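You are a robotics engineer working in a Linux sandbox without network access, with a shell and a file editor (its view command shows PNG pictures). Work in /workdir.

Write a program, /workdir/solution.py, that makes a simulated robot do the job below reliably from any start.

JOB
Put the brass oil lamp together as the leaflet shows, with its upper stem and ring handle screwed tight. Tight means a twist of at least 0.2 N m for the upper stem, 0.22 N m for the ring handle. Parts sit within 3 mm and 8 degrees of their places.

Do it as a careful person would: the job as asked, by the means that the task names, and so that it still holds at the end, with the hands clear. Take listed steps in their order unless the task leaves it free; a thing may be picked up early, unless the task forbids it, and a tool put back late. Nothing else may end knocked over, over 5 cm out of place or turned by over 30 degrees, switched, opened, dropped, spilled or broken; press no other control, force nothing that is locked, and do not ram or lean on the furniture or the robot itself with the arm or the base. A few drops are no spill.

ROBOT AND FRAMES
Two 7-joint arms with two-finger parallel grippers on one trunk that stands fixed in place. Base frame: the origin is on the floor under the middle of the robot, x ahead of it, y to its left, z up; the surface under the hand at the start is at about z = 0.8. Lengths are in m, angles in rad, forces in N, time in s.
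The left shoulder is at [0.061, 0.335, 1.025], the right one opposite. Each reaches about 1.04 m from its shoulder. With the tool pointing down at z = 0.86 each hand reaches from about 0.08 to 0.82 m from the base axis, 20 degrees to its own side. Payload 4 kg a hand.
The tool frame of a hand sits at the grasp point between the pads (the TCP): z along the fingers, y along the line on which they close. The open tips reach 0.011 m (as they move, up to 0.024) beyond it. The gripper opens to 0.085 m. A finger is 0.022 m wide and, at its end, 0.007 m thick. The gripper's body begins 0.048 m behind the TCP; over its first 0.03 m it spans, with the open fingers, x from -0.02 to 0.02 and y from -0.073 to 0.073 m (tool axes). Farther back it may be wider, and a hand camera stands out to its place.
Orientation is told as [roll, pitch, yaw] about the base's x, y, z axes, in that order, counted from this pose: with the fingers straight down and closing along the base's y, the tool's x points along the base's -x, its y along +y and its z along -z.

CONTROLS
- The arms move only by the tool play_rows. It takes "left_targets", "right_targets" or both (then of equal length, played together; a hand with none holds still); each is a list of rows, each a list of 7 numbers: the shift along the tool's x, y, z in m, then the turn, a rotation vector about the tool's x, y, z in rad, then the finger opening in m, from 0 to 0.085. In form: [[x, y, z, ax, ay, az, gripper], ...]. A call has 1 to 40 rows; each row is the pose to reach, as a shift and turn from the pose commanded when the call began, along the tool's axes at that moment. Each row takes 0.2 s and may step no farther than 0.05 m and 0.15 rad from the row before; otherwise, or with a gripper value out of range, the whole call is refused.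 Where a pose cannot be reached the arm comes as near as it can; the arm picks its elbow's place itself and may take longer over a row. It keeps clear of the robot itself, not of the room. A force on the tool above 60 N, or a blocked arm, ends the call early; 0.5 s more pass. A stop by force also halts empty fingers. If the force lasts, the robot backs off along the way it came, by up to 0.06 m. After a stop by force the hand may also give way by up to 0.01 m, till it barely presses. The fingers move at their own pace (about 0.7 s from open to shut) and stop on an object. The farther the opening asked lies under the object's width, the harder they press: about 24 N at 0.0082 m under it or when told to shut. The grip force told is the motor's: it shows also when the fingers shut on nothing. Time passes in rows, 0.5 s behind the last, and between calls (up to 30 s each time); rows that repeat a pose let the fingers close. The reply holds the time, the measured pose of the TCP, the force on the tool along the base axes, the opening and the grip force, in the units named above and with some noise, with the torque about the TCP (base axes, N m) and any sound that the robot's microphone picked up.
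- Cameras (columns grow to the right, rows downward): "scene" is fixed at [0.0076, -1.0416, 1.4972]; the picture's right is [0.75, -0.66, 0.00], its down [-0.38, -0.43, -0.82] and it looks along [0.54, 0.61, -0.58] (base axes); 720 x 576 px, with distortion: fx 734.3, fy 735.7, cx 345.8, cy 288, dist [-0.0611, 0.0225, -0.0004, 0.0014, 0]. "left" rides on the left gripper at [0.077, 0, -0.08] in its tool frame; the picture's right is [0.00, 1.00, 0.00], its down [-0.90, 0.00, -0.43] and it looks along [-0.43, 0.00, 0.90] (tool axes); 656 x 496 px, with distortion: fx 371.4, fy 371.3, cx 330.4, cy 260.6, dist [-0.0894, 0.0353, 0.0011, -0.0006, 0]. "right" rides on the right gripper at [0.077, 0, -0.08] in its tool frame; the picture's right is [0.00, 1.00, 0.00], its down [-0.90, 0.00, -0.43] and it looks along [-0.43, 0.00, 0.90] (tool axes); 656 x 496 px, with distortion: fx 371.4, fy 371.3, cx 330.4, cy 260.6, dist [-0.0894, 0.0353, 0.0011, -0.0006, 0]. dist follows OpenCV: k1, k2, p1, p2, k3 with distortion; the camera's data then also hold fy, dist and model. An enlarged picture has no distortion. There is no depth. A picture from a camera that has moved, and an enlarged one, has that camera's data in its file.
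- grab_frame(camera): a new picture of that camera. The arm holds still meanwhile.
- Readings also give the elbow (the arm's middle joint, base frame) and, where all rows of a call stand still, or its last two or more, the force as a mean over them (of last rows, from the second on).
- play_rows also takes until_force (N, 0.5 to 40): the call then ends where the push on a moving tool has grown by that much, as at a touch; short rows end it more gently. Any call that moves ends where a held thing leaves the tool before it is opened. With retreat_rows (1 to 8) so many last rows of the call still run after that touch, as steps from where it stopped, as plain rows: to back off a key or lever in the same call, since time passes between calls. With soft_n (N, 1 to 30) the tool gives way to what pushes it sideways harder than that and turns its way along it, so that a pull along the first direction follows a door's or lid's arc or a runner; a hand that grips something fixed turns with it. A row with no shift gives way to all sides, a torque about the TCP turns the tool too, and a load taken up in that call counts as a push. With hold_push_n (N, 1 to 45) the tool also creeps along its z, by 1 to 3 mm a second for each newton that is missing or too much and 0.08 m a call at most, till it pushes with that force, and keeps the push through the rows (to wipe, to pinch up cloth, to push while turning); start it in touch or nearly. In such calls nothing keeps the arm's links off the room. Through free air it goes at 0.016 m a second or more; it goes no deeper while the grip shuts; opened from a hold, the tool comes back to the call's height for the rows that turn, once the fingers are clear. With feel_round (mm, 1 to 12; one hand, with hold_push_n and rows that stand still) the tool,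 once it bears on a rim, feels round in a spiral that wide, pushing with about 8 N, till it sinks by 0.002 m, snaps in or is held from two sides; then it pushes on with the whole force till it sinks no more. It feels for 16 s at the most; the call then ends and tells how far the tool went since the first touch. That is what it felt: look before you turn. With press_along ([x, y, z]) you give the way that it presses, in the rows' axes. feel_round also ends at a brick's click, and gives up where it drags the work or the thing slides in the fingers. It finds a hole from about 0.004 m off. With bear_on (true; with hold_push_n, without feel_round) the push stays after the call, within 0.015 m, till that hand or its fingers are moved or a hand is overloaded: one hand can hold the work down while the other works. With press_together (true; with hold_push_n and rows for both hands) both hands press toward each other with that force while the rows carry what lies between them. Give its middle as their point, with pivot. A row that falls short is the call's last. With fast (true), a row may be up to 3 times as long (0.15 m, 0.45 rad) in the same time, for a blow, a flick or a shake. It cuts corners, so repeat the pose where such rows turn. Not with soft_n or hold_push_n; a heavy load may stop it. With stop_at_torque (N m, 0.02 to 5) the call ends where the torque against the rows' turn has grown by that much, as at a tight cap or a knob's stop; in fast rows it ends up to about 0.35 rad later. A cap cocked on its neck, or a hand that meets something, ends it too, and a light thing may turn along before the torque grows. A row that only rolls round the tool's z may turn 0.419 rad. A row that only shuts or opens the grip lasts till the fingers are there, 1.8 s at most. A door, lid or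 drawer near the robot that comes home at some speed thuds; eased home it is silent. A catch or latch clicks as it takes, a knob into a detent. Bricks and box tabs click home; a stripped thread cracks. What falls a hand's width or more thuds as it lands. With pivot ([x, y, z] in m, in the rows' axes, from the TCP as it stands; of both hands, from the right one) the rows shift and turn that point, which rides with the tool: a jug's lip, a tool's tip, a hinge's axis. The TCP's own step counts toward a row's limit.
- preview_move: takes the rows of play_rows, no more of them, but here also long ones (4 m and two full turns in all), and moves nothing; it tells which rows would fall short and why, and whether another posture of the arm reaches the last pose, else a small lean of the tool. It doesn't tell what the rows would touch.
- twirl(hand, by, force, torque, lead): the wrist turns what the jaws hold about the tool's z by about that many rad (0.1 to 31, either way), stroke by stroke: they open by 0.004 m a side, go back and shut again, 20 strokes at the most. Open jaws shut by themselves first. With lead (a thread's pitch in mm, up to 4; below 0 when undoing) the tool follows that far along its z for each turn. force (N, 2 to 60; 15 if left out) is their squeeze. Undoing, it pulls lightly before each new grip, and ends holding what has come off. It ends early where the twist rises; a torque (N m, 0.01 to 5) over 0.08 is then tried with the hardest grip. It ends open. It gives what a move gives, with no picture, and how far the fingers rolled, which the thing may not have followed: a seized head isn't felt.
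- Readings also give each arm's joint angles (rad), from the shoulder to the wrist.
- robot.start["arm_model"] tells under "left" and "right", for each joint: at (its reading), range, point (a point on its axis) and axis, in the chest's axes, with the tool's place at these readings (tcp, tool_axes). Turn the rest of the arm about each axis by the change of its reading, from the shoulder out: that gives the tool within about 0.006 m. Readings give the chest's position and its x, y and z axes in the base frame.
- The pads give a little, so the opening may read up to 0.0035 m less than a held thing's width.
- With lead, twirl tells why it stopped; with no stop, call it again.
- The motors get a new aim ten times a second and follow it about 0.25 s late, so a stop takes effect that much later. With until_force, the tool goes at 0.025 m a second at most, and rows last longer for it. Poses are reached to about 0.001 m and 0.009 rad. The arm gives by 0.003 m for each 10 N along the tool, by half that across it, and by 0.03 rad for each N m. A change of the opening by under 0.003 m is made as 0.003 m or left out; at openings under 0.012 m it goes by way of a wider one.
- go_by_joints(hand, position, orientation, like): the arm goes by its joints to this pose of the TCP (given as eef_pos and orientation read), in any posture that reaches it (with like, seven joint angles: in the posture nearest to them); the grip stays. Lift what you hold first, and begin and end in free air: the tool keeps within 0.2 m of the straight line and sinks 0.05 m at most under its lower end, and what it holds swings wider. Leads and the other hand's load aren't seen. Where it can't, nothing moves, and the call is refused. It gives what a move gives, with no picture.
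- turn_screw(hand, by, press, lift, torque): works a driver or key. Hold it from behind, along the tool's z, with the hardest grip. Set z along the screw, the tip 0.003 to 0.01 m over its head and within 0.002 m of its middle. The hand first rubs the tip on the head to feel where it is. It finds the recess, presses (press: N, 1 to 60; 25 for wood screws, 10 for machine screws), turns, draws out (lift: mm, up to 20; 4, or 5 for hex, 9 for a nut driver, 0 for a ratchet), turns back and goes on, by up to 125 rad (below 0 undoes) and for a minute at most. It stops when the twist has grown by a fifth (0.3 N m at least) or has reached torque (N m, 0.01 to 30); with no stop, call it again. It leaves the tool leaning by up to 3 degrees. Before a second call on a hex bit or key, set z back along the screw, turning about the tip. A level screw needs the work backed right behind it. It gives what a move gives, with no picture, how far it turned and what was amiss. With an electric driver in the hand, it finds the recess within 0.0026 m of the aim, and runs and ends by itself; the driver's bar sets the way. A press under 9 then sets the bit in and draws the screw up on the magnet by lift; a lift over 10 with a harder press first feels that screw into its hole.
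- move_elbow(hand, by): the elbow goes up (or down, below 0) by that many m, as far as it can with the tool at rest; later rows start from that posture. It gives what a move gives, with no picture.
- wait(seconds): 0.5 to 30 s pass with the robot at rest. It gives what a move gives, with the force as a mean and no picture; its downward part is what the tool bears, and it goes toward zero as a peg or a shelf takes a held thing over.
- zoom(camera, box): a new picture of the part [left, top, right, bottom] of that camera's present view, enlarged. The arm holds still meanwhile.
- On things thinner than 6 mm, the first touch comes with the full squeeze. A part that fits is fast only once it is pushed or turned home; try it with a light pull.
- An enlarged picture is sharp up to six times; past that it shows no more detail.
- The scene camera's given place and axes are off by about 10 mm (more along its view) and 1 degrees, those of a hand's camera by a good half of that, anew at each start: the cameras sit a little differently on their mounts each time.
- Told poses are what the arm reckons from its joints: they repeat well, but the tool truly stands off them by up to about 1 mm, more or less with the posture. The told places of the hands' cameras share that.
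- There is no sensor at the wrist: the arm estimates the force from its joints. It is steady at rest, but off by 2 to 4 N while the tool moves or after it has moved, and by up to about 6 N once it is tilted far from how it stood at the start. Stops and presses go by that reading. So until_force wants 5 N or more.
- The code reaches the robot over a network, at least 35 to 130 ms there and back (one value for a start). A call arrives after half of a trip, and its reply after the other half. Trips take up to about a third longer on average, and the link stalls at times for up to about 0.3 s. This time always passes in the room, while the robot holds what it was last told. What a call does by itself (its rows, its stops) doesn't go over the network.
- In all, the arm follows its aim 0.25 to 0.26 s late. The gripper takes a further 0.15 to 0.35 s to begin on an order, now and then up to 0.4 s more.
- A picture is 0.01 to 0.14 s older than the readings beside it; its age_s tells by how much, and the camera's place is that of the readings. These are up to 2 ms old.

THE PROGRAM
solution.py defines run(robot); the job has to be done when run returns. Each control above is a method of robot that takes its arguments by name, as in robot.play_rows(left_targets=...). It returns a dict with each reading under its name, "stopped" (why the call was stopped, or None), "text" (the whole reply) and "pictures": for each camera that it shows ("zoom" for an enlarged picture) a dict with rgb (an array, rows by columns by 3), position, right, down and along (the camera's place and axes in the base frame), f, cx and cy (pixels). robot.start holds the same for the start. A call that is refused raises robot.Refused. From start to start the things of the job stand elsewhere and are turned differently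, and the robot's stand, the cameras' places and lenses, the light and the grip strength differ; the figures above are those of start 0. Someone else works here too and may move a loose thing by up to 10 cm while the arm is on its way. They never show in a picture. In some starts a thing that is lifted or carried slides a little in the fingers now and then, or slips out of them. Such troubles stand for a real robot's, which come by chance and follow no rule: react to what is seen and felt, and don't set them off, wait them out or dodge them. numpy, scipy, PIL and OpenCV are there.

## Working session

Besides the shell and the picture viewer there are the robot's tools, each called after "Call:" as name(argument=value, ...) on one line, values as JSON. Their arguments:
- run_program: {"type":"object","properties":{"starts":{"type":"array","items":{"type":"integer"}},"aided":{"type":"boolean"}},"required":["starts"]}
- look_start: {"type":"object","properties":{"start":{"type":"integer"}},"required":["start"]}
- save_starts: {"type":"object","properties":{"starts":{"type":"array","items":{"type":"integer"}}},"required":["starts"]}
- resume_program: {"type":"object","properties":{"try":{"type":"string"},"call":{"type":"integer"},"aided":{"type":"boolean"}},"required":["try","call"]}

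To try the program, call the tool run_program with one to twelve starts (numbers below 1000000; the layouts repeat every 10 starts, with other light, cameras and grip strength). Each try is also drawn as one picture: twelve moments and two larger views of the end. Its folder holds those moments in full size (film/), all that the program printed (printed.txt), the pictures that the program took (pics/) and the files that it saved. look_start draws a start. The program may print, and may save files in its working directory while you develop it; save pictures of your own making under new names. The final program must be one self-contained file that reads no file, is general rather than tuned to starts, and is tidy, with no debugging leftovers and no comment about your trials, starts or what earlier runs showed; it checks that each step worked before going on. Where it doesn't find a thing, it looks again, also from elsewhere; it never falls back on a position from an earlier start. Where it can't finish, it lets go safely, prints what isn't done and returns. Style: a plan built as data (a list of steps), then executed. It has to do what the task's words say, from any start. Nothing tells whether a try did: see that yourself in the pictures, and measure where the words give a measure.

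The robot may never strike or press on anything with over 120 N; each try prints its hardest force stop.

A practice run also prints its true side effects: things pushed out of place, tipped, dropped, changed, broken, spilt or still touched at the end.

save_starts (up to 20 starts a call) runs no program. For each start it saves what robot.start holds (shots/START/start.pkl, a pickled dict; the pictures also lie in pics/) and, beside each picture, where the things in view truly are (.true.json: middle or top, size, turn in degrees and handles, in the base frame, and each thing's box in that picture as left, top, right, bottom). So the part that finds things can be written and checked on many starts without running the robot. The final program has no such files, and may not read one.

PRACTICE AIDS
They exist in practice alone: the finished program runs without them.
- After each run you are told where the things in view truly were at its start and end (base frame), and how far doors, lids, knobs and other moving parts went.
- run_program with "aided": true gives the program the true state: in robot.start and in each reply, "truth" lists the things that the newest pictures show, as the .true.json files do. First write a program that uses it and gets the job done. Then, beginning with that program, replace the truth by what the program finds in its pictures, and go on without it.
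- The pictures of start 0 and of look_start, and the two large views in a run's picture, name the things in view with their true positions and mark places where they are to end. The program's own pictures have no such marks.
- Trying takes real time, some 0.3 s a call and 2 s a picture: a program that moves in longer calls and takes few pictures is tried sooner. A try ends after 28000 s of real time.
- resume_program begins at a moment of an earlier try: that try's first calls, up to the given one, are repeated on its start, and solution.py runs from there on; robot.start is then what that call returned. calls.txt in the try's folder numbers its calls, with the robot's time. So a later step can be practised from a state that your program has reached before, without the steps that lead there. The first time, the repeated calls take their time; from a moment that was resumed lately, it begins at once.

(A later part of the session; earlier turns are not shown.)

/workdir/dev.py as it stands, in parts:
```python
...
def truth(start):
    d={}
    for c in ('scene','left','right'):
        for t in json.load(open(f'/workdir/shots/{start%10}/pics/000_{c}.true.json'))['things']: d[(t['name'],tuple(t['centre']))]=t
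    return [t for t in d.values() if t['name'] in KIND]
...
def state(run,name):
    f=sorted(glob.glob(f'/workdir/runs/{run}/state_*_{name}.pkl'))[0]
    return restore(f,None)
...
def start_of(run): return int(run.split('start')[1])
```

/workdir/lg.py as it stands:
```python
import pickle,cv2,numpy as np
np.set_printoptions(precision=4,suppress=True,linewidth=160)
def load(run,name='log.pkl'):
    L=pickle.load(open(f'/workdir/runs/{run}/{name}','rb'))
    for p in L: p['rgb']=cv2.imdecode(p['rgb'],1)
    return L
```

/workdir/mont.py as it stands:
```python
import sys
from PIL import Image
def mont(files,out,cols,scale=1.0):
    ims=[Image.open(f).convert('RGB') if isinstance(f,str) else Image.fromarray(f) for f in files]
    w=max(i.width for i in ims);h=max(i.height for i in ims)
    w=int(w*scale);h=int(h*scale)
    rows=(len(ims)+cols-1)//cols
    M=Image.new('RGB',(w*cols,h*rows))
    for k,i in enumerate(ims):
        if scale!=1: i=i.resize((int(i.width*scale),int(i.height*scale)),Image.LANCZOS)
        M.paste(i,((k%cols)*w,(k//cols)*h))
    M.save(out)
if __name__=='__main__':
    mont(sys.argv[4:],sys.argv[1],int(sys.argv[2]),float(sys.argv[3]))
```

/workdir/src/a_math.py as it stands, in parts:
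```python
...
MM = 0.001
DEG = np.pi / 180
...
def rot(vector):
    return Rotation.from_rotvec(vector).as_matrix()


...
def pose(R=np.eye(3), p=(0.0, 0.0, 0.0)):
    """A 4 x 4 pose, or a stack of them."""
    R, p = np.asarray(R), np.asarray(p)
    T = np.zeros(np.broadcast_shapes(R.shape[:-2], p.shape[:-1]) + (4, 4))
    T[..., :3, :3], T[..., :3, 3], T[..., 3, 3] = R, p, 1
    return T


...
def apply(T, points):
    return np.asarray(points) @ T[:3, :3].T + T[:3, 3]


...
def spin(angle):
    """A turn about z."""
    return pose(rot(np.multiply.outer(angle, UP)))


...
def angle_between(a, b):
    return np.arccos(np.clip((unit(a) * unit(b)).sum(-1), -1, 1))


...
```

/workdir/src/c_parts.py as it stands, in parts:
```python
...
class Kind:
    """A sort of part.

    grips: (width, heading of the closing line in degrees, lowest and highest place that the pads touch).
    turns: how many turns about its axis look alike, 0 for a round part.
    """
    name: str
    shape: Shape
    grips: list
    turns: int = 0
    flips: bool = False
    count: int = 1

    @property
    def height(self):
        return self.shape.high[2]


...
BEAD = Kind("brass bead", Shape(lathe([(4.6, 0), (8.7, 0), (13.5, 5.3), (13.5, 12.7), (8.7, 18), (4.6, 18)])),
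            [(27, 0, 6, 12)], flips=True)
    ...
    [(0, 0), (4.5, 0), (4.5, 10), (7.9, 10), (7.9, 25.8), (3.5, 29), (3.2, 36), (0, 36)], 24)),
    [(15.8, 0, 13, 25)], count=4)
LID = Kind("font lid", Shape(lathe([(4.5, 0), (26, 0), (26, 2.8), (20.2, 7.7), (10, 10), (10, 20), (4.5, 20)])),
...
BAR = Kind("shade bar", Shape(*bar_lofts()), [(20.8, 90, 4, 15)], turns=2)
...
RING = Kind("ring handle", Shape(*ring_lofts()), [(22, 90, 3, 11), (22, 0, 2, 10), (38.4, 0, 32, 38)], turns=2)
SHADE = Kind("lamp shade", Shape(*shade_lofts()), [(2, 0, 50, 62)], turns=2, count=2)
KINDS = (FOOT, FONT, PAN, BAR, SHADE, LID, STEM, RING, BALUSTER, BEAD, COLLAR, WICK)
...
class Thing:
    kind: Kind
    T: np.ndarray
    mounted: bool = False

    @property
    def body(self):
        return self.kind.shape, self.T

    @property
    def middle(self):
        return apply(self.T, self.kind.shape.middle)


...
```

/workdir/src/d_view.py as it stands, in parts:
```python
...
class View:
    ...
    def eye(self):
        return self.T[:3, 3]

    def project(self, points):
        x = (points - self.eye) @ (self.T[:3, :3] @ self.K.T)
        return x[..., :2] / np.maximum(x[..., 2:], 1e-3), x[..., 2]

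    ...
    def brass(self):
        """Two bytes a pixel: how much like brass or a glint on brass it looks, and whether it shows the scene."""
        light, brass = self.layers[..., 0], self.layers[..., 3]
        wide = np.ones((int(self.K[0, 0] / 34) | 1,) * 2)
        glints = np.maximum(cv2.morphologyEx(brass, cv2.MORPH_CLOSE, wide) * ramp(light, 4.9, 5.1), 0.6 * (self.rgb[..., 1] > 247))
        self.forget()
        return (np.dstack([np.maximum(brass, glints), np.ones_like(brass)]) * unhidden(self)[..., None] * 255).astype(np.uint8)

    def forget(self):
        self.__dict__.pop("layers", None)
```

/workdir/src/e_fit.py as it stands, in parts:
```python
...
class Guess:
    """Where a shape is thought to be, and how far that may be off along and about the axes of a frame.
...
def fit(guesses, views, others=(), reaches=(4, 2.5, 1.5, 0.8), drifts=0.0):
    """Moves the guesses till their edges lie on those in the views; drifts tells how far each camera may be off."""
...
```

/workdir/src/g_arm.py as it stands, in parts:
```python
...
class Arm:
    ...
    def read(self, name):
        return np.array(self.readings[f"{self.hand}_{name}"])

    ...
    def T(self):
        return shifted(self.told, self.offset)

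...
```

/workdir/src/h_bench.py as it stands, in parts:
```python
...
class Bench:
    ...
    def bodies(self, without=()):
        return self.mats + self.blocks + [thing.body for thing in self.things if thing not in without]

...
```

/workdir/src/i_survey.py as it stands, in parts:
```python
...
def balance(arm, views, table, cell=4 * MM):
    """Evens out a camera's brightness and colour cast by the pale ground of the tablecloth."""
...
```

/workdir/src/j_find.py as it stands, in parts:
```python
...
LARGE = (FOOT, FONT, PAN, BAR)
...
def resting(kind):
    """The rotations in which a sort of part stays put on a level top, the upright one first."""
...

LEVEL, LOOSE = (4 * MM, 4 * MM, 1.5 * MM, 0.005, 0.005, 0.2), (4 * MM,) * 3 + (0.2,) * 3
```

Call:
run_program(starts=[20,21,22,23,24])

```text
start 20: the program ran to its end; ended at 196 s after 148 calls; force stops 0; side effects: none; picture: runs/013_start20/film.png
truly, at the start (base frame, m): lamp foot middle [0.65, -0.06, 0.886], turned -90.0 degrees; baluster middle [0.509, 0.169, 0.833], turned -5.0 degrees; drip pan middle [0.675, 0.24, 0.822], turned -90.0 degrees; brass bead middle [0.478, 0.046, 0.814], turned -65.0 degrees; oil font middle [0.66, 0.11, 0.834], turned -45.0 degrees; wick holder middle [0.52, 0.27, 0.822], turned -90.0 degrees; wick holder middle [0.52, 0.22, 0.822], turned -90.0 degrees; wick holder middle [0.57, 0.27, 0.822], turned -90.0 degrees; wick holder middle [0.57, 0.22, 0.822], turned -90.0 degrees; font lid middle [0.535, -0.095, 0.81], turned -62.0 degrees; shade bar middle [0.53, -0.261, 0.822], turned 30.0 degrees; fluted collar middle [0.646, -0.362, 0.82], turned 92.0 degrees; lamp shade middle [0.7, -0.22, 0.85], turned 0.0 degrees; lamp shade middle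 [0.7, -0.295, 0.85], turned 0.0 degrees; upper stem middle [0.708, -0.39, 0.826], turned 56.0 degrees; ring handle middle [0.565, -0.351, 0.822], turned -12.0 degrees
truly, at the end (base frame, m): lamp foot middle [0.65, -0.06, 0.886], turned -90.0 degrees; baluster middle [0.509, 0.169, 0.833], turned -5.0 degrees; drip pan middle [0.675, 0.24, 0.822], turned -90.0 degrees; brass bead middle [0.478, 0.046, 0.814], turned -65.0 degrees; oil font middle [0.66, 0.11, 0.834], turned -45.0 degrees; wick holder middle [0.52, 0.27, 0.822], turned -90.0 degrees; wick holder middle [0.52, 0.22, 0.822], turned -90.0 degrees; wick holder middle [0.57, 0.27, 0.822], turned -90.0 degrees; wick holder middle [0.57, 0.22, 0.822], turned -90.0 degrees; font lid middle [0.535, -0.095, 0.81], turned -62.0 degrees; shade bar middle [0.53, -0.261, 0.822], turned 30.0 degrees; fluted collar middle [0.646, -0.362, 0.82], turned 92.0 degrees; lamp shade middle [0.7, -0.22, 0.85], turned 0.0 degrees; lamp shade middle [0.7, -0.295, 0.85], turned 0.0 degrees; upper stem middle [0.708, -0.39, 0.826], turned 56.0 degrees; ring handle middle [0.565, -0.351, 0.822], turned -12.0 degrees

start 21: the program ran to its end; ended at 194 s after 147 calls; force stops 0; side effects: none; picture: runs/013_start21/film.png
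truly, at the start (base frame, m): lamp foot middle [0.7, -0.01, 0.886], turned -90.0 degrees; baluster middle [0.585, 0.2, 0.833], turned -90.0 degrees; drip pan middle [0.68, 0.355, 0.821], turned -96.0 degrees; brass bead middle [0.562, 0.123, 0.823], turned -165.0 degrees; oil font middle [0.71, 0.16, 0.834], turned -45.0 degrees; wick holder middle [0.57, 0.32, 0.822], turned -90.0 degrees; wick holder middle [0.57, 0.27, 0.822], turned -90.0 degrees; wick holder middle [0.556, 0.382, 0.808], turned 177.0 degrees; wick holder middle [0.62, 0.27, 0.822], turned -90.0 degrees; font lid middle [0.605, -0.135, 0.824], turned 150.0 degrees; shade bar middle [0.666, -0.207, 0.822], turned -93.0 degrees; fluted collar middle [0.659, -0.338, 0.82], turned -157.0 degrees; lamp shade middle [0.752, -0.181, 0.85], turned -3.0 degrees; lamp shade middle [0.748, -0.256, 0.85], turned -3.0 degrees; upper stem middle [0.567, -0.24, 0.826], turned 90.0 degrees; ring handle middle [0.711, -0.265, 0.822], turned -39.0 degrees
truly, at the end (base frame, m): lamp foot middle [0.7, -0.01, 0.886], turned -90.0 degrees; baluster middle [0.585, 0.2, 0.833], turned -90.0 degrees; drip pan middle [0.68, 0.355, 0.821], turned -96.0 degrees; brass bead middle [0.562, 0.123, 0.823], turned -165.0 degrees; oil font middle [0.71, 0.16, 0.834], turned -45.0 degrees; wick holder middle [0.57, 0.32, 0.822], turned -90.0 degrees; wick holder middle [0.57, 0.27, 0.822], turned -90.0 degrees; wick holder middle [0.556, 0.382, 0.808], turned 177.0 degrees; wick holder middle [0.62, 0.27, 0.822], turned -90.0 degrees; font lid middle [0.605, -0.135, 0.824], turned 150.0 degrees; shade bar middle [0.666, -0.207, 0.822], turned -93.0 degrees; fluted collar middle [0.659, -0.338, 0.82], turned -157.0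 degrees; lamp shade middle [0.752, -0.181, 0.85], turned -3.0 degrees; lamp shade middle [0.748, -0.256, 0.85], turned -3.0 degrees; upper stem middle [0.567, -0.24, 0.826], turned 90.0 degrees; ring handle middle [0.711, -0.265, 0.822], turned -39.0 degrees

start 22: the program ran to its end; ended at 192 s after 146 calls; force stops 0; side effects: none; picture: runs/013_start22/film.png
truly, at the start (base frame, m): lamp foot middle [0.712, -0.027, 0.886], turned -88.0 degrees; baluster middle [0.546, 0.218, 0.833], turned -37.0 degrees; drip pan middle [0.724, 0.28, 0.822], turned -91.0 degrees; brass bead middle [0.541, 0.101, 0.823], turned -112.0 degrees; oil font middle [0.708, 0.15, 0.834], turned -46.0 degrees; wick holder middle [0.547, 0.374, 0.808], turned -177.0 degrees; wick holder middle [0.569, 0.261, 0.822], turned -91.0 degrees; wick holder middle [0.619, 0.311, 0.822], turned -91.0 degrees; wick holder middle [0.619, 0.261, 0.822], turned -91.0 degrees; font lid middle [0.643, -0.223, 0.824], turned 75.0 degrees; shade bar middle [0.605, -0.043, 0.808], turned 65.0 degrees; fluted collar middle [0.705, -0.304, 0.82], turned -6.0 degrees; lamp shade middle [0.75, -0.17, 0.85], turned 0.0 degrees; lamp shade middle [0.75, -0.245, 0.85], turned 0.0 degrees; upper stem middle [0.836, -0.203, 0.812], turned -169.0 degrees; ring handle middle [0.692, -0.16, 0.822], turned -4.0 degrees
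truly, at the end (base frame, m): lamp foot middle [0.712, -0.027, 0.886], turned -88.0 degrees; baluster middle [0.546, 0.218, 0.833], turned -37.0 degrees; drip pan middle [0.724, 0.28, 0.822], turned -91.0 degrees; brass bead middle [0.541, 0.101, 0.823], turned -112.0 degrees; oil font middle [0.708, 0.15, 0.834], turned -46.0 degrees; wick holder middle [0.547, 0.374, 0.808], turned -177.0 degrees; wick holder middle [0.569, 0.261, 0.822], turned -91.0 degrees; wick holder middle [0.619, 0.311, 0.822], turned -91.0 degrees; wick holder middle [0.619, 0.261, 0.822], turned -91.0 degrees; font lid middle [0.643, -0.223, 0.824], turned 75.0 degrees; shade bar middle [0.605, -0.043, 0.808], turned 65.0 degrees; fluted collar middle [0.705, -0.304, 0.82], turned -6.0 degrees; lamp shade middle [0.75, -0.17, 0.85], turned 0.0 degrees; lamp shade middle [0.75, -0.245, 0.85], turned 0.0 degrees; upper stem middle [0.836, -0.203, 0.812], turned -169.0 degrees; ring handle middle [0.692, -0.16, 0.822], turned -4.0 degrees

start 23: the program ran to its end; ended at 210 s after 153 calls; force stops 0; side effects: none; picture: runs/013_start23/film.png
truly, at the start (base frame, m): lamp foot middle [0.674, -0.021, 0.886], turned -91.0 degrees; baluster middle [0.516, 0.234, 0.833], turned -18.0 degrees; drip pan middle [0.669, 0.339, 0.822], turned 178.0 degrees; brass bead middle [0.535, 0.135, 0.823], turned -90.0 degrees; oil font middle [0.666, 0.174, 0.834], turned 91.0 degrees; wick holder middle [0.52, 0.32, 0.822], turned -90.0 degrees; wick holder middle [0.539, 0.081, 0.818], turned -64.0 degrees; wick holder middle [0.55, 0.359, 0.818], turned 25.0 degrees; wick holder middle [0.482, 0.176, 0.818], turned 76.0 degrees; font lid middle [0.525, -0.146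, 0.824], turned -67.0 degrees; shade bar middle [0.615, -0.2, 0.822], turned -90.0 degrees; fluted collar middle [0.621, -0.394, 0.806], turned 36.0 degrees; lamp shade middle [0.7, -0.17, 0.85], turned 0.0 degrees; lamp shade middle [0.7, -0.245, 0.85], turned 0.0 degrees; upper stem middle [0.736, -0.348, 0.828], turned -33.0 degrees; ring handle middle [0.559, -0.344, 0.821], turned 13.0 degrees
truly, at the end (base frame, m): lamp foot middle [0.674, -0.021, 0.886], turned -91.0 degrees; baluster middle [0.516, 0.234, 0.833], turned -18.0 degrees; drip pan middle [0.669, 0.339, 0.822], turned 178.0 degrees; brass bead middle [0.535, 0.135, 0.823], turned -90.0 degrees; oil font middle [0.666, 0.174, 0.834], turned 91.0 degrees; wick holder middle [0.52, 0.32, 0.822], turned -90.0 degrees; wick holder middle [0.539, 0.081, 0.818], turned -64.0 degrees; wick holder middle [0.55, 0.359, 0.818], turned 25.0 degrees; wick holder middle [0.482, 0.176, 0.818], turned 76.0 degrees; font lid middle [0.525, -0.146, 0.824], turned -67.0 degrees; shade bar middle [0.615, -0.2, 0.822], turned -90.0 degrees; fluted collar middle [0.621, -0.394, 0.806], turned 36.0 degrees; lamp shade middle [0.7, -0.17, 0.85], turned 0.0 degrees; lamp shade middle [0.7, -0.245, 0.85], turned 0.0 degrees; upper stem middle [0.736, -0.348, 0.828], turned -33.0 degrees; ring handle middle [0.559, -0.344, 0.821], turned 13.0 degrees

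start 24: the program ran to its end; ended at 195 s after 146 calls; force stops 0; side effects: none; picture: runs/013_start24/film.png
truly, at the start (base frame, m): lamp foot middle [0.699, -0.064, 0.886], turned -92.0 degrees; baluster middle [0.544, 0.227, 0.833], turned -55.0 degrees; drip pan middle [0.725, 0.24, 0.822], turned -90.0 degrees; brass bead middle [0.554, 0.136, 0.823], turned -3.0 degrees; oil font middle [0.71, 0.11, 0.834], turned -45.0 degrees; wick holder middle [0.57, 0.27, 0.822], turned -90.0 degrees; wick holder middle [0.564, 0.31, 0.818], turned -158.0 degrees; wick holder middle [0.62, 0.27, 0.822], turned -90.0 degrees; wick holder middle [0.62, 0.22, 0.822], turned -90.0 degrees; font lid middle [0.585, -0.205, 0.824], turned -90.0 degrees; shade bar middle [0.659, -0.288, 0.822], turned -178.0 degrees; fluted collar middle [0.578, -0.378, 0.82], turned -52.0 degrees; lamp shade middle [0.75, -0.22, 0.85], turned 0.0 degrees; lamp shade middle [0.75, -0.295, 0.85], turned 0.0 degrees; upper stem middle [0.785, -0.186, 0.826], turned -169.0 degrees; ring handle middle [0.639, -0.388, 0.822], turned -136.0 degrees
truly, at the end (base frame, m): lamp foot middle [0.699, -0.064, 0.886], turned -92.0 degrees; baluster middle [0.544, 0.227, 0.833], turned -55.0 degrees; drip pan middle [0.725, 0.24, 0.822], turned -90.0 degrees; brass bead middle [0.554, 0.136, 0.823], turned -3.0 degrees; oil font middle [0.71, 0.11, 0.834], turned -45.0 degrees; wick holder middle [0.57, 0.27, 0.822], turned -90.0 degrees; wick holder middle [0.564, 0.31, 0.818], turned -158.0 degrees; wick holder middle [0.62, 0.27, 0.822], turned -90.0 degrees; wick holder middle [0.62, 0.22, 0.822], turned -90.0 degrees; font lid middle [0.585, -0.205, 0.824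], turned -90.0 degrees; shade bar middle [0.659, -0.288, 0.822], turned -178.0 degrees; fluted collar middle [0.578, -0.378, 0.82], turned -52.0 degrees; lamp shade middle [0.75, -0.22, 0.85], turned 0.0 degrees; lamp shade middle [0.75, -0.295, 0.85], turned 0.0 degrees; upper stem middle [0.785, -0.186, 0.826], turned -169.0 degrees; ring handle middle [0.639, -0.388, 0.822], turned -136.0 degrees
```

Call:
run_program(starts=[25,26,27,28,29])

```text
start 25: the program ran to its end; ended at 188 s after 146 calls; force stops 0; side effects: none; picture: runs/014_start25/film.png
truly, at the start (base frame, m): lamp foot middle [0.645, 0.08, 0.886], turned -89.0 degrees; baluster middle [0.497, 0.307, 0.833], turned -112.0 degrees; drip pan middle [0.675, 0.39, 0.822], turned -90.0 degrees; brass bead middle [0.493, 0.247, 0.823], turned 118.0 degrees; oil font middle [0.66, 0.26, 0.834], turned -45.0 degrees; wick holder middle [0.52, 0.42, 0.822], turned -90.0 degrees; wick holder middle [0.52, 0.37, 0.822], turned -90.0 degrees; wick holder middle [0.503, 0.46, 0.818], turned -167.0 degrees; wick holder middle [0.57, 0.37, 0.822], turned -90.0 degrees; font lid middle [0.652, -0.049, 0.824], turned -100.0 degrees; shade bar middle [0.6, -0.169, 0.822], turned 81.0 degrees; fluted collar middle [0.562, -0.04, 0.82], turned -2.0 degrees; lamp shade middle [0.7, -0.07, 0.85], turned 0.0 degrees; lamp shade middle [0.7, -0.145, 0.85], turned 0.0 degrees; upper stem middle [0.501, -0.211, 0.826], turned -66.0 degrees; ring handle middle [0.545, -0.21, 0.842], turned -90.0 degrees
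truly, at the end (base frame, m): lamp foot middle [0.645, 0.08, 0.886], turned -89.0 degrees; baluster middle [0.497, 0.307, 0.833], turned -112.0 degrees; drip pan middle [0.675, 0.39, 0.822], turned -90.0 degrees; brass bead middle [0.493, 0.247, 0.823], turned 118.0 degrees; oil font middle [0.66, 0.26, 0.834], turned -45.0 degrees; wick holder middle [0.52, 0.42, 0.822], turned -90.0 degrees; wick holder middle [0.52, 0.37, 0.822], turned -90.0 degrees; wick holder middle [0.503, 0.46, 0.818], turned -167.0 degrees; wick holder middle [0.57, 0.37, 0.822], turned -90.0 degrees; font lid middle [0.652, -0.049, 0.824], turned -100.0 degrees; shade bar middle [0.6, -0.169, 0.822], turned 81.0 degrees; fluted collar middle [0.562, -0.04, 0.82], turned -2.0 degrees; lamp shade middle [0.7, -0.07, 0.85], turned 0.0 degrees; lamp shade middle [0.7, -0.145, 0.85], turned 0.0 degrees; upper stem middle [0.501, -0.211, 0.826], turned -66.0 degrees; ring handle middle [0.545, -0.21, 0.842], turned -90.0 degrees

start 26: the program ran to its end; ended at 181 s after 146 calls; force stops 0; side effects: none; picture: runs/014_start26/film.png
truly, at the start (base frame, m): lamp foot middle [0.7, 0.04, 0.886], turned -90.0 degrees; baluster middle [0.585, 0.25, 0.833], turned -90.0 degrees; drip pan middle [0.725, 0.34, 0.822], turned -90.0 degrees; brass bead middle [0.558, 0.171, 0.823], turned -17.0 degrees; oil font middle [0.71, 0.21, 0.834], turned -45.0 degrees; wick holder middle [0.566, 0.43, 0.808], turned -1.0 degrees; wick holder middle [0.531, 0.264, 0.818], turned 39.0 degrees; wick holder middle [0.532, 0.325, 0.818], turned -82.0 degrees; wick holder middle [0.62, 0.32, 0.822], turned -90.0 degrees; font lid middle [0.585, -0.041, 0.818], turned 131.0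 degrees; shade bar middle [0.703, -0.145, 0.822], turned 102.0 degrees; fluted collar middle [0.615, -0.123, 0.82], turned -20.0 degrees; lamp shade middle [0.75, -0.12, 0.85], turned 0.0 degrees; lamp shade middle [0.75, -0.195, 0.85], turned 0.0 degrees; upper stem middle [0.774, -0.291, 0.826], turned 78.0 degrees; ring handle middle [0.694, -0.277, 0.822], turned -94.0 degrees
truly, at the end (base frame, m): lamp foot middle [0.7, 0.04, 0.886], turned -90.0 degrees; baluster middle [0.585, 0.25, 0.833], turned -90.0 degrees; drip pan middle [0.725, 0.34, 0.822], turned -90.0 degrees; brass bead middle [0.558, 0.171, 0.823], turned -17.0 degrees; oil font middle [0.71, 0.21, 0.834], turned -45.0 degrees; wick holder middle [0.566, 0.43, 0.808], turned -1.0 degrees; wick holder middle [0.531, 0.264, 0.818], turned 39.0 degrees; wick holder middle [0.532, 0.325, 0.818], turned -82.0 degrees; wick holder middle [0.62, 0.32, 0.822], turned -90.0 degrees; font lid middle [0.585, -0.041, 0.818], turned 131.0 degrees; shade bar middle [0.703, -0.145, 0.822], turned 102.0 degrees; fluted collar middle [0.615, -0.123, 0.82], turned -20.0 degrees; lamp shade middle [0.75, -0.12, 0.85], turned 0.0 degrees; lamp shade middle [0.75, -0.195, 0.85], turned 0.0 degrees; upper stem middle [0.774, -0.291, 0.826], turned 78.0 degrees; ring handle middle [0.694, -0.277, 0.822], turned -94.0 degrees

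start 27: the program ran to its end; ended at 190 s after 149 calls; force stops 0; side effects: none; picture: runs/014_start27/film.png
truly, at the start (base frame, m): lamp foot middle [0.65, -0.017, 0.886], turned -88.0 degrees; baluster middle [0.566, 0.268, 0.833], turned -139.0 degrees; drip pan middle [0.728, 0.341, 0.822], turned -26.0 degrees; brass bead middle [0.542, 0.172, 0.823], turned -68.0 degrees; oil font middle [0.71, 0.16, 0.834], turned -45.0 degrees; wick holder middle [0.57, 0.32, 0.822], turned -90.0 degrees; wick holder middle [0.532, 0.354, 0.818], turned 102.0 degrees; wick holder middle [0.62, 0.32, 0.822], turned -90.0 degrees; wick holder middle [0.58, 0.082, 0.818], turned -76.0 degrees; font lid middle [0.688, -0.202, 0.824], turned -107.0 degrees; shade bar middle [0.678, -0.295, 0.822], turned -172.0 degrees; fluted collar middle [0.724, -0.123, 0.82], turned 168.0 degrees; lamp shade middle [0.756, -0.169, 0.85], turned 0.0 degrees; lamp shade middle [0.757, -0.244, 0.85], turned 0.0 degrees; upper stem middle [0.786, -0.379, 0.812], turned -79.0 degrees; ring handle middle [0.603, -0.367, 0.817], turned 57.0 degrees
truly, at the end (base frame, m): lamp foot middle [0.65, -0.017, 0.886], turned -88.0 degrees; baluster middle [0.566, 0.268, 0.833], turned -139.0 degrees; drip pan middle [0.728, 0.341, 0.822], turned -26.0 degrees; brass bead middle [0.542, 0.172, 0.823], turned -68.0 degrees; oil font middle [0.71, 0.16, 0.834], turned -45.0 degrees; wick holder middle [0.57, 0.32, 0.822], turned -90.0 degrees; wick holder middle [0.532, 0.354, 0.818], turned 102.0 degrees; wick holder middle [0.62, 0.32, 0.822], turned -90.0 degrees; wick holder middle [0.58, 0.082, 0.818], turned -76.0 degrees; font lid middle [0.688, -0.202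, 0.824], turned -107.0 degrees; shade bar middle [0.678, -0.295, 0.822], turned -172.0 degrees; fluted collar middle [0.724, -0.123, 0.82], turned 168.0 degrees; lamp shade middle [0.756, -0.169, 0.85], turned 0.0 degrees; lamp shade middle [0.757, -0.244, 0.85], turned 0.0 degrees; ring handle middle [0.603, -0.367, 0.817], turned 57.0 degrees; oil lamp lower board middle [0.665, 0.22, 0.807], turned -90.0 degrees

start 28: the program ran to its end; ended at 196 s after 148 calls; force stops 0; side effects: none; picture: runs/014_start28/film.png
truly, at the start (base frame, m): lamp foot middle [0.69, 0.073, 0.886], turned -91.0 degrees; baluster middle [0.584, 0.309, 0.833], turned 70.0 degrees; drip pan middle [0.717, 0.381, 0.822], turned -94.0 degrees; brass bead middle [0.532, 0.236, 0.823], turned -162.0 degrees; oil font middle [0.698, 0.228, 0.834], turned -3.0 degrees; wick holder middle [0.565, 0.421, 0.822], turned -94.0 degrees; wick holder middle [0.561, 0.371, 0.822], turned -94.0 degrees; wick holder middle [0.615, 0.418, 0.822], turned -94.0 degrees; wick holder middle [0.611, 0.368, 0.822], turned -94.0 degrees; font lid middle [0.609, -0.136, 0.824], turned 97.0 degrees; shade bar middle [0.58, -0.029, 0.822], turned 84.0 degrees; fluted collar middle [0.604, -0.269, 0.811], turned 127.0 degrees; lamp shade middle [0.75, -0.07, 0.85], turned 0.0 degrees; lamp shade middle [0.75, -0.145, 0.85], turned 0.0 degrees; upper stem middle [0.784, -0.226, 0.828], turned -33.0 degrees; ring handle middle [0.665, -0.228, 0.822], turned -77.0 degrees
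truly, at the end (base frame, m): lamp foot middle [0.69, 0.073, 0.886], turned -91.0 degrees; baluster middle [0.584, 0.309, 0.833], turned 70.0 degrees; drip pan middle [0.717, 0.381, 0.822], turned -94.0 degrees; brass bead middle [0.532, 0.236, 0.823], turned -162.0 degrees; oil font middle [0.698, 0.228, 0.834], turned -3.0 degrees; wick holder middle [0.565, 0.421, 0.822], turned -94.0 degrees; wick holder middle [0.561, 0.371, 0.822], turned -94.0 degrees; wick holder middle [0.615, 0.418, 0.822], turned -94.0 degrees; wick holder middle [0.611, 0.368, 0.822], turned -94.0 degrees; font lid middle [0.609, -0.136, 0.824], turned 97.0 degrees; shade bar middle [0.58, -0.029, 0.822], turned 84.0 degrees; fluted collar middle [0.604, -0.269, 0.811], turned 127.0 degrees; lamp shade middle [0.75, -0.07, 0.85], turned 0.0 degrees; lamp shade middle [0.75, -0.145, 0.85], turned 0.0 degrees; upper stem middle [0.784, -0.226, 0.828], turned -33.0 degrees; ring handle middle [0.665, -0.228, 0.822], turned -77.0 degrees

start 29: the program ran to its end; ended at 195 s after 149 calls; force stops 0; side effects: none; picture: runs/014_start29/film.png
truly, at the start (base frame, m): lamp foot middle [0.686, 0.033, 0.886], turned -84.0 degrees; baluster middle [0.509, 0.254, 0.833], turned 113.0 degrees; drip pan middle [0.675, 0.34, 0.822], turned -90.0 degrees; brass bead middle [0.524, 0.19, 0.823], turned 115.0 degrees; oil font middle [0.66, 0.21, 0.834], turned -45.0 degrees; wick holder middle [0.482, 0.348, 0.818], turned -110.0 degrees; wick holder middle [0.52, 0.32, 0.822], turned -90.0 degrees; wick holder middle [0.57, 0.37, 0.822], turned -90.0 degrees; wick holder middle [0.57, 0.32, 0.822], turned -90.0 degrees; font lid middle [0.53, -0.075, 0.824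], turned 36.0 degrees; shade bar middle [0.655, -0.146, 0.822], turned -94.0 degrees; fluted collar middle [0.588, -0.322, 0.81], turned 85.0 degrees; lamp shade middle [0.7, -0.12, 0.85], turned 0.0 degrees; lamp shade middle [0.7, -0.195, 0.85], turned 0.0 degrees; upper stem middle [0.776, -0.191, 0.812], turned -7.0 degrees; ring handle middle [0.646, -0.248, 0.822], turned 175.0 degrees
truly, at the end (base frame, m): lamp foot middle [0.686, 0.033, 0.886], turned -84.0 degrees; baluster middle [0.509, 0.254, 0.833], turned 113.0 degrees; drip pan middle [0.675, 0.34, 0.822], turned -90.0 degrees; brass bead middle [0.524, 0.19, 0.823], turned 115.0 degrees; oil font middle [0.66, 0.21, 0.834], turned -45.0 degrees; wick holder middle [0.482, 0.348, 0.818], turned -110.0 degrees; wick holder middle [0.52, 0.32, 0.822], turned -90.0 degrees; wick holder middle [0.57, 0.37, 0.822], turned -90.0 degrees; wick holder middle [0.57, 0.32, 0.822], turned -90.0 degrees; font lid middle [0.53, -0.075, 0.824], turned 36.0 degrees; shade bar middle [0.655, -0.146, 0.822], turned -94.0 degrees; fluted collar middle [0.588, -0.322, 0.81], turned 85.0 degrees; lamp shade middle [0.7, -0.12, 0.85], turned 0.0 degrees; lamp shade middle [0.7, -0.195, 0.85], turned 0.0 degrees; upper stem middle [0.776, -0.191, 0.812], turned -7.0 degrees; ring handle middle [0.646, -0.248, 0.822], turned 175.0 degrees
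```

```bash
cd /workdir
cat >> dev.py <<'E'
CLOSE=['013_start2%d'%i for i in range(5)]+['014_start2%d'%i for i in range(5,10)]
E
python3 - <<'E'
s=open('/workdir/src/j_find.py').read()
s=s[:s.index("LEVEL, LOOSE =")]+'''# ---------------------------------------------------------------- telling which part lies at a site, and how

LOOSE = (4 * MM,) * 3 + (0.2,) * 3


class Outlines:
    """The brass in a site's pictures on a coarse grid, for trying silhouettes against."""
    HALF, SHIFT = 80, 40

    def __init__(self, bench, site):
        self.site, self.cell = site, site.radius / 50
        self.steps = np.mgrid[-24:25:1.5, -24:25:1.5, -18:25:1.5].reshape(3, -1).T * self.cell
        self.maps, size = [], 2 * self.HALF
        known = [apply(T, shape.cloud(1.5 * MM)) for shape, T in bench.bodies()[len(bench.mats):]
                 if np.linalg.norm(apply(T, shape.middle) - site.centre) < shape.radius + 3 * site.radius]
        for view in site.views:
            uv, depth = view.project(site.centre)
            scale = depth / view.K[0, 0] / self.cell
            crop = cv2.warpAffine(cv2.blur(view.brass, (max(1, round(1 / scale)),) * 2),
                                  np.c_[np.eye(2) * scale, self.HALF - uv * scale], (size, size)) / np.float32(255)

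            def cells(points, view=view, uv=uv, scale=scale):
                return ((view.project(points)[0] - uv) * scale).round().astype(int)

            evidence = 2 * crop[..., 0] - crop[..., 1]
            for points in known:
                evidence *= 1 - self.splat(cells(points) + self.HALF, (size, size))
            moved = np.clip(cells(site.centre + self.steps) + self.SHIFT, 0, 2 * self.SHIFT)
            self.maps.append((cells, np.pad(evidence, size), moved @ (1, 2 * self.SHIFT + 1)))

    @staticmethod
    def splat(cells, size):
        mask = np.zeros((size[1] + 4, size[0] + 4), np.float32)
        mask[tuple((cells[((cells >= 0) & (cells < size)).all(1)] + 2).T[::-1])] = 1
        return cv2.morphologyEx(mask, cv2.MORPH_CLOSE, np.ones((3, 3)))[2:-2, 2:-2]

    def match(self, kind, R, middle):
        """Where a part so turned covers most brass and least else: that area, its share of the silhouette and the pose."""
        cloud = kind.shape.cloud(1.5 * MM if kind not in LARGE else 2 * MM)
        points = (cloud[(cloud[:, 2] >= kind.brass[0] * MM) & (cloud[:, 2] <= kind.brass[1] * MM)] - kind.shape.middle) @ R.T + middle
        total, area = 0, 0
        for cells, evidence, moved in self.maps:
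            at = cells(points) - cells(middle)
            low, size = at.min(0), np.ptp(at, axis=0) + 1
            mask, (x, y) = self.splat(at - low, size), low + 3 * self.HALF - self.SHIFT
            window = evidence[y:y + size[1] + 2 * self.SHIFT, x:x + size[0] + 2 * self.SHIFT]
            total, area = total + cv2.matchTemplate(window, mask, cv2.TM_CCORR).ravel()[moved], area + mask.sum()
        best = total.argmax()
        return Match(kind, total[best], total[best] / area, R, self.site.centre + self.steps[best])

    def climb(self, match):
        """Turns a match while that makes it better."""
        axes = np.eye(3)[:3 if match.kind.turns else 2]
        for angle in np.array([20, 20, 10, 10, 5]) * DEG * min(1, 0.04 / match.kind.shape.radius):
            tried = [self.match(match.kind, match.R @ turn, match.middle) for turn in rot(np.r_[axes, -axes] * angle)]
            match = max([match, *tried], key=lambda match: match.area)
        return match


@dataclass
class Match:
    kind: Kind
    area: float
    share: float
    R: np.ndarray
    middle: np.ndarray


def attitudes(kind, R):
    """Rotations that stand for all the ways in which a part may rest so."""
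    on_end = abs(R[2, 2]) > 0.999
    period = 2 * np.pi / kind.turns if on_end and kind.turns else 2 * np.pi
    count = 1 if on_end and not kind.turns else int(np.ceil(period / np.clip(8 * MM / kind.shape.radius, 6 * DEG, 30 * DEG)))
    return spin(np.arange(count) * period / count)[:, :3, :3] @ R


def settle(bench, thing, views, reaches=(3, 2, 1.2, 0.7, 0.5)):
    """Fits a thing's pose to its close pictures; tells how well they bear it out."""
    guess = Guess(*thing.body, LOOSE)
    fit([guess], views, bench.bodies([thing]), np.multiply(reaches, 2 if thing.kind in LARGE else 1), 0.7 * MM)
    thing.T = guess.T
    return guess.support


def recognise(bench, site):
    """The parts that may lie at a site, each with a rating of how well it explains the pictures."""
    kinds = [kind for kind in site.kinds if kind in bench.missing]
    if len(site.views) < 2 or not kinds:
        return []
    outlines, matches = Outlines(bench, site), []
    for kind in kinds:
        for R in resting(kind):
            tried = sorted((outlines.match(kind, R, site.centre) for R in attitudes(kind, R)), key=lambda match: -match.area)
            other_way = [match for match in tried if angle_between(match.R[:, 2], tried[0].R[:, 2]) > 120 * DEG]
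            matches += tried[:1] + other_way[:1]
    most = max(match.area for match in matches)
    matches = [outlines.climb(match) for match in matches if match.area > max(0.55 * most, 100)]
    matches.sort(key=lambda match: -match.area)
    rated = []
    for match in matches:
        twin = any(thing.kind is match.kind and angle_between(thing.T[:3, 2], match.R[:, 2]) < 12 * DEG for _, thing in rated)
        if match.area > 0.75 * matches[0].area and len(rated) < 10 and not twin:
            thing = Thing(match.kind, pose(match.R, match.middle - match.R @ match.kind.shape.middle), views=site.views)
            support = settle(bench, thing, site.views)
            final = outlines.match(thing.kind, thing.T[:3, :3], thing.middle)
            thing.info = (support, final.area / matches[0].area, final.share)
            rated.append((support + 0.5 * final.area / matches[0].area, thing))
    for view in site.views:
        view.forget()
    return rated
'''
open('/workdir/src/j_find.py','w').write(s)
s=open('/workdir/src/c_parts.py').read()
s=s.replace("    count: int = 1\n","    count: int = 1\n    brass: tuple = (0, 200)\n")
s=s.replace("0 for a round part.\n","0 for a round part.\n    brass: the heights between which it always shows brass.\n")
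s=s.replace("count=4)","count=4, brass=(9.9, 28))").replace("turns=2, count=2)","turns=2, count=2, brass=(13, 74))")
s=s.replace("    mounted: bool = False\n","    mounted: bool = False\n    views: list = ()\n")
open('/workdir/src/c_parts.py','w').write(s)
E
cat > tmp/t13.py <<'E'
from dev import *
import multiprocessing as mp,io,contextlib,dev
def judge(th,tr):
    c=[t for t in tr if t['name']==th.kind.name];t=min(c,key=lambda t:np.linalg.norm(th.middle-t['centre']))
    tilt=np.degrees(np.arccos(th.T[2,2]))
    if th.kind in (BEAD,BAR): tilt=min(tilt,180-tilt);t=dict(t,tilt=min(t['tilt'],180-t['tilt']))
    return np.linalg.norm(th.middle-t['centre'])<.004 and abs(tilt-t['tilt'])<7
def one(run):
  f=io.StringIO()
  with contextlib.redirect_stdout(f):
    b,arms=state(run,'survey');tr=truth(start_of(run));t0=time.time();good=[]
    for n,site in enumerate(b.sites):
        R=sorted(recognise(b,site),key=lambda p:-p[0])
        near=[t['name'].split()[-1]+'/%d'%t['tilt'] for t in tr if np.linalg.norm(t['centre']-site.centre)<.03]
        wrong=[r for r,th in R if not judge(th,tr)]
        if R and judge(R[0][1],tr) and R[0][0]>1.05 and R[0][0]>max(wrong,default=0)+.08: good.append('%s%.0f-%.0f'%(R[0][1].kind.name.split()[-1][:3],R[0][0]*100,max(wrong,default=0)*100));continue
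        print(' ',n,near,*['%s%s/%.0f %.2f(%.2f %.2f %.2f)'%('*'*int(judge(th,tr)),th.kind.name.split()[-1],np.degrees(np.arccos(th.T[2,2])),r,*th.info) for r,th in R[:3]])
    print(run,round(time.time()-t0),*good)
  return f.getvalue()
if __name__=='__main__':
  for o in mp.Pool(2).imap(one,[r for r in CLOSE if not sys.argv[1:] or r[-1] in sys.argv[1:]]): print(o,end='')
E
python3 -m tmp.t13 0 1 6 8
```

```text
  2 ['pan/0'] pan/179 1.18(0.68 1.00 0.80) *pan/1 1.11(0.61 1.00 0.81)
  3 ['bar/0'] bar/171 1.06(0.55 1.02 0.56) bar/15 0.90(0.40 0.99 0.56) bar/71 0.84(0.35 0.98 0.56)
  11 ['holder/0'] stem/99 0.71(0.20 1.02 0.61)
013_start20 22 foo128-0 fon117-0 ste126-69 han135-0 col115-90 bal137-95 bea130-107 sha118-92 sha118-89 hol116-89 hol117-92 hol116-94 lid135-114 han136-0 han136-0
  2 ['pan/19'] pan/161 1.21(0.70 1.01 0.85) *pan/19 1.15(0.64 1.01 0.85)
  3 ['bar/0'] *bar/1 1.03(0.58 0.91 0.43) *bar/179 1.01(0.57 0.89 0.43) bar/90 0.86(0.40 0.92 0.46)
  6 ['lid/0'] *lid/0 1.35(0.85 1.01 0.89) lid/180 1.31(0.81 1.00 0.88) shade/98 0.72(0.26 0.92 0.77)
  10 ['bead/0'] bead/21 0.97(0.48 0.98 0.74) bead/103 0.92(0.43 0.97 0.74) bead/134 0.89(0.40 0.99 0.77)
  12 ['holder/90'] holder/98 0.94(0.44 1.00 0.72) *holder/89 0.93(0.43 1.00 0.71) collar/102 0.83(0.36 0.94 0.52)
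  13 [] stem/92 0.80(0.29 1.02 0.43)
  14 ['holder/0'] *holder/6 1.03(0.55 0.94 0.40) holder/171 0.94(0.46 0.96 0.42) holder/63 0.75(0.27 0.96 0.45)
  16 ['holder/0'] *holder/3 1.05(0.56 0.97 0.37) holder/174 0.94(0.45 0.99 0.37) holder/117 0.64(0.22 0.85 0.30)
013_start21 23 foo126-0 fon107-0 sha121-82 ste128-0 bal124-93 sha123-92 col120-102 sha119-88 han133-0 hol117-92
  0 [] foot/10 0.57(0.18 0.79 0.24)
  2 []
  3 ['bar/0'] *bar/0 1.00(0.50 1.01 0.44) *bar/180 1.00(0.50 1.00 0.43) bar/92 0.80(0.33 0.95 0.43)
  4 ['stem/92'] shade/131 0.67(0.19 0.96 0.22) stem/78 0.64(0.15 0.98 0.19) shade/109 0.64(0.19 0.90 0.20)
  11 ['holder/0'] *holder/2 1.01(0.52 0.98 0.51) holder/179 0.92(0.43 0.97 0.50) holder/76 0.78(0.30 0.96 0.51)
  12 ['collar/0'] *collar/2 0.94(0.45 0.96 0.62) bead/111 0.85(0.34 1.01 0.70) bead/29 0.83(0.32 1.02 0.67)
  13 ['holder/90'] holder/79 0.87(0.38 0.99 0.74) *holder/97 0.86(0.36 0.99 0.74) collar/110 0.75(0.31 0.88 0.52)
  14 ['holder/0'] stem/99 0.63(0.12 1.02 0.21)
  16 [] shade/118 0.61(0.10 1.02 0.56) shade/52 0.59(0.10 0.98 0.54) stem/85 0.52(0.09 0.86 0.29)
014_start26 23 fon110-0 lid123-105 han132-0 sha108-87 sha107-90 bea118-94 bal132-93 hol109-90 han129-0
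  2 ['pan/0'] pan/179 1.12(0.62 1.00 0.84) *pan/1 1.07(0.57 1.00 0.84)
  3 ['bar/0'] *bar/1 1.02(0.53 0.98 0.54) *bar/179 1.02(0.53 0.98 0.54) bar/90 0.82(0.35 0.93 0.55)
  4 ['stem/65'] shade/131 0.61(0.10 1.01 0.48) shade/16 0.58(0.14 0.87 0.40) shade/122 0.58(0.08 0.99 0.39)
  6 ['lid/0'] *lid/1 1.35(0.85 1.00 0.88) lid/179 1.28(0.78 1.00 0.88) shade/85 0.84(0.37 0.93 0.79)
  12 ['holder/0'] holder/174 0.92(0.41 1.02 0.32) *holder/5 0.92(0.44 0.96 0.30) holder/90 0.61(0.20 0.82 0.25)
  13 ['holder/0'] *holder/5 0.90(0.42 0.97 0.33) holder/173 0.81(0.37 0.88 0.30) holder/124 0.75(0.25 0.99 0.35)
  14 ['holder/0'] holder/19 0.86(0.34 1.03 0.39) holder/149 0.77(0.29 0.96 0.36) holder/63 0.72(0.24 0.96 0.39)
  15 ['holder/0'] holder/172 0.88(0.40 0.96 0.30) *holder/7 0.88(0.40 0.95 0.31) holder/79 0.71(0.25 0.93 0.29)
  16 [] stem/136 0.66(0.17 0.98 0.49) baluster/15 0.66(0.19 0.95 0.40) bead/136 0.65(0.20 0.90 0.69)
  17 []
014_start28 23 foo122-0 fon111-0 han137-0 sha117-84 col118-89 sha117-85 bal121-94 bea115-89
```

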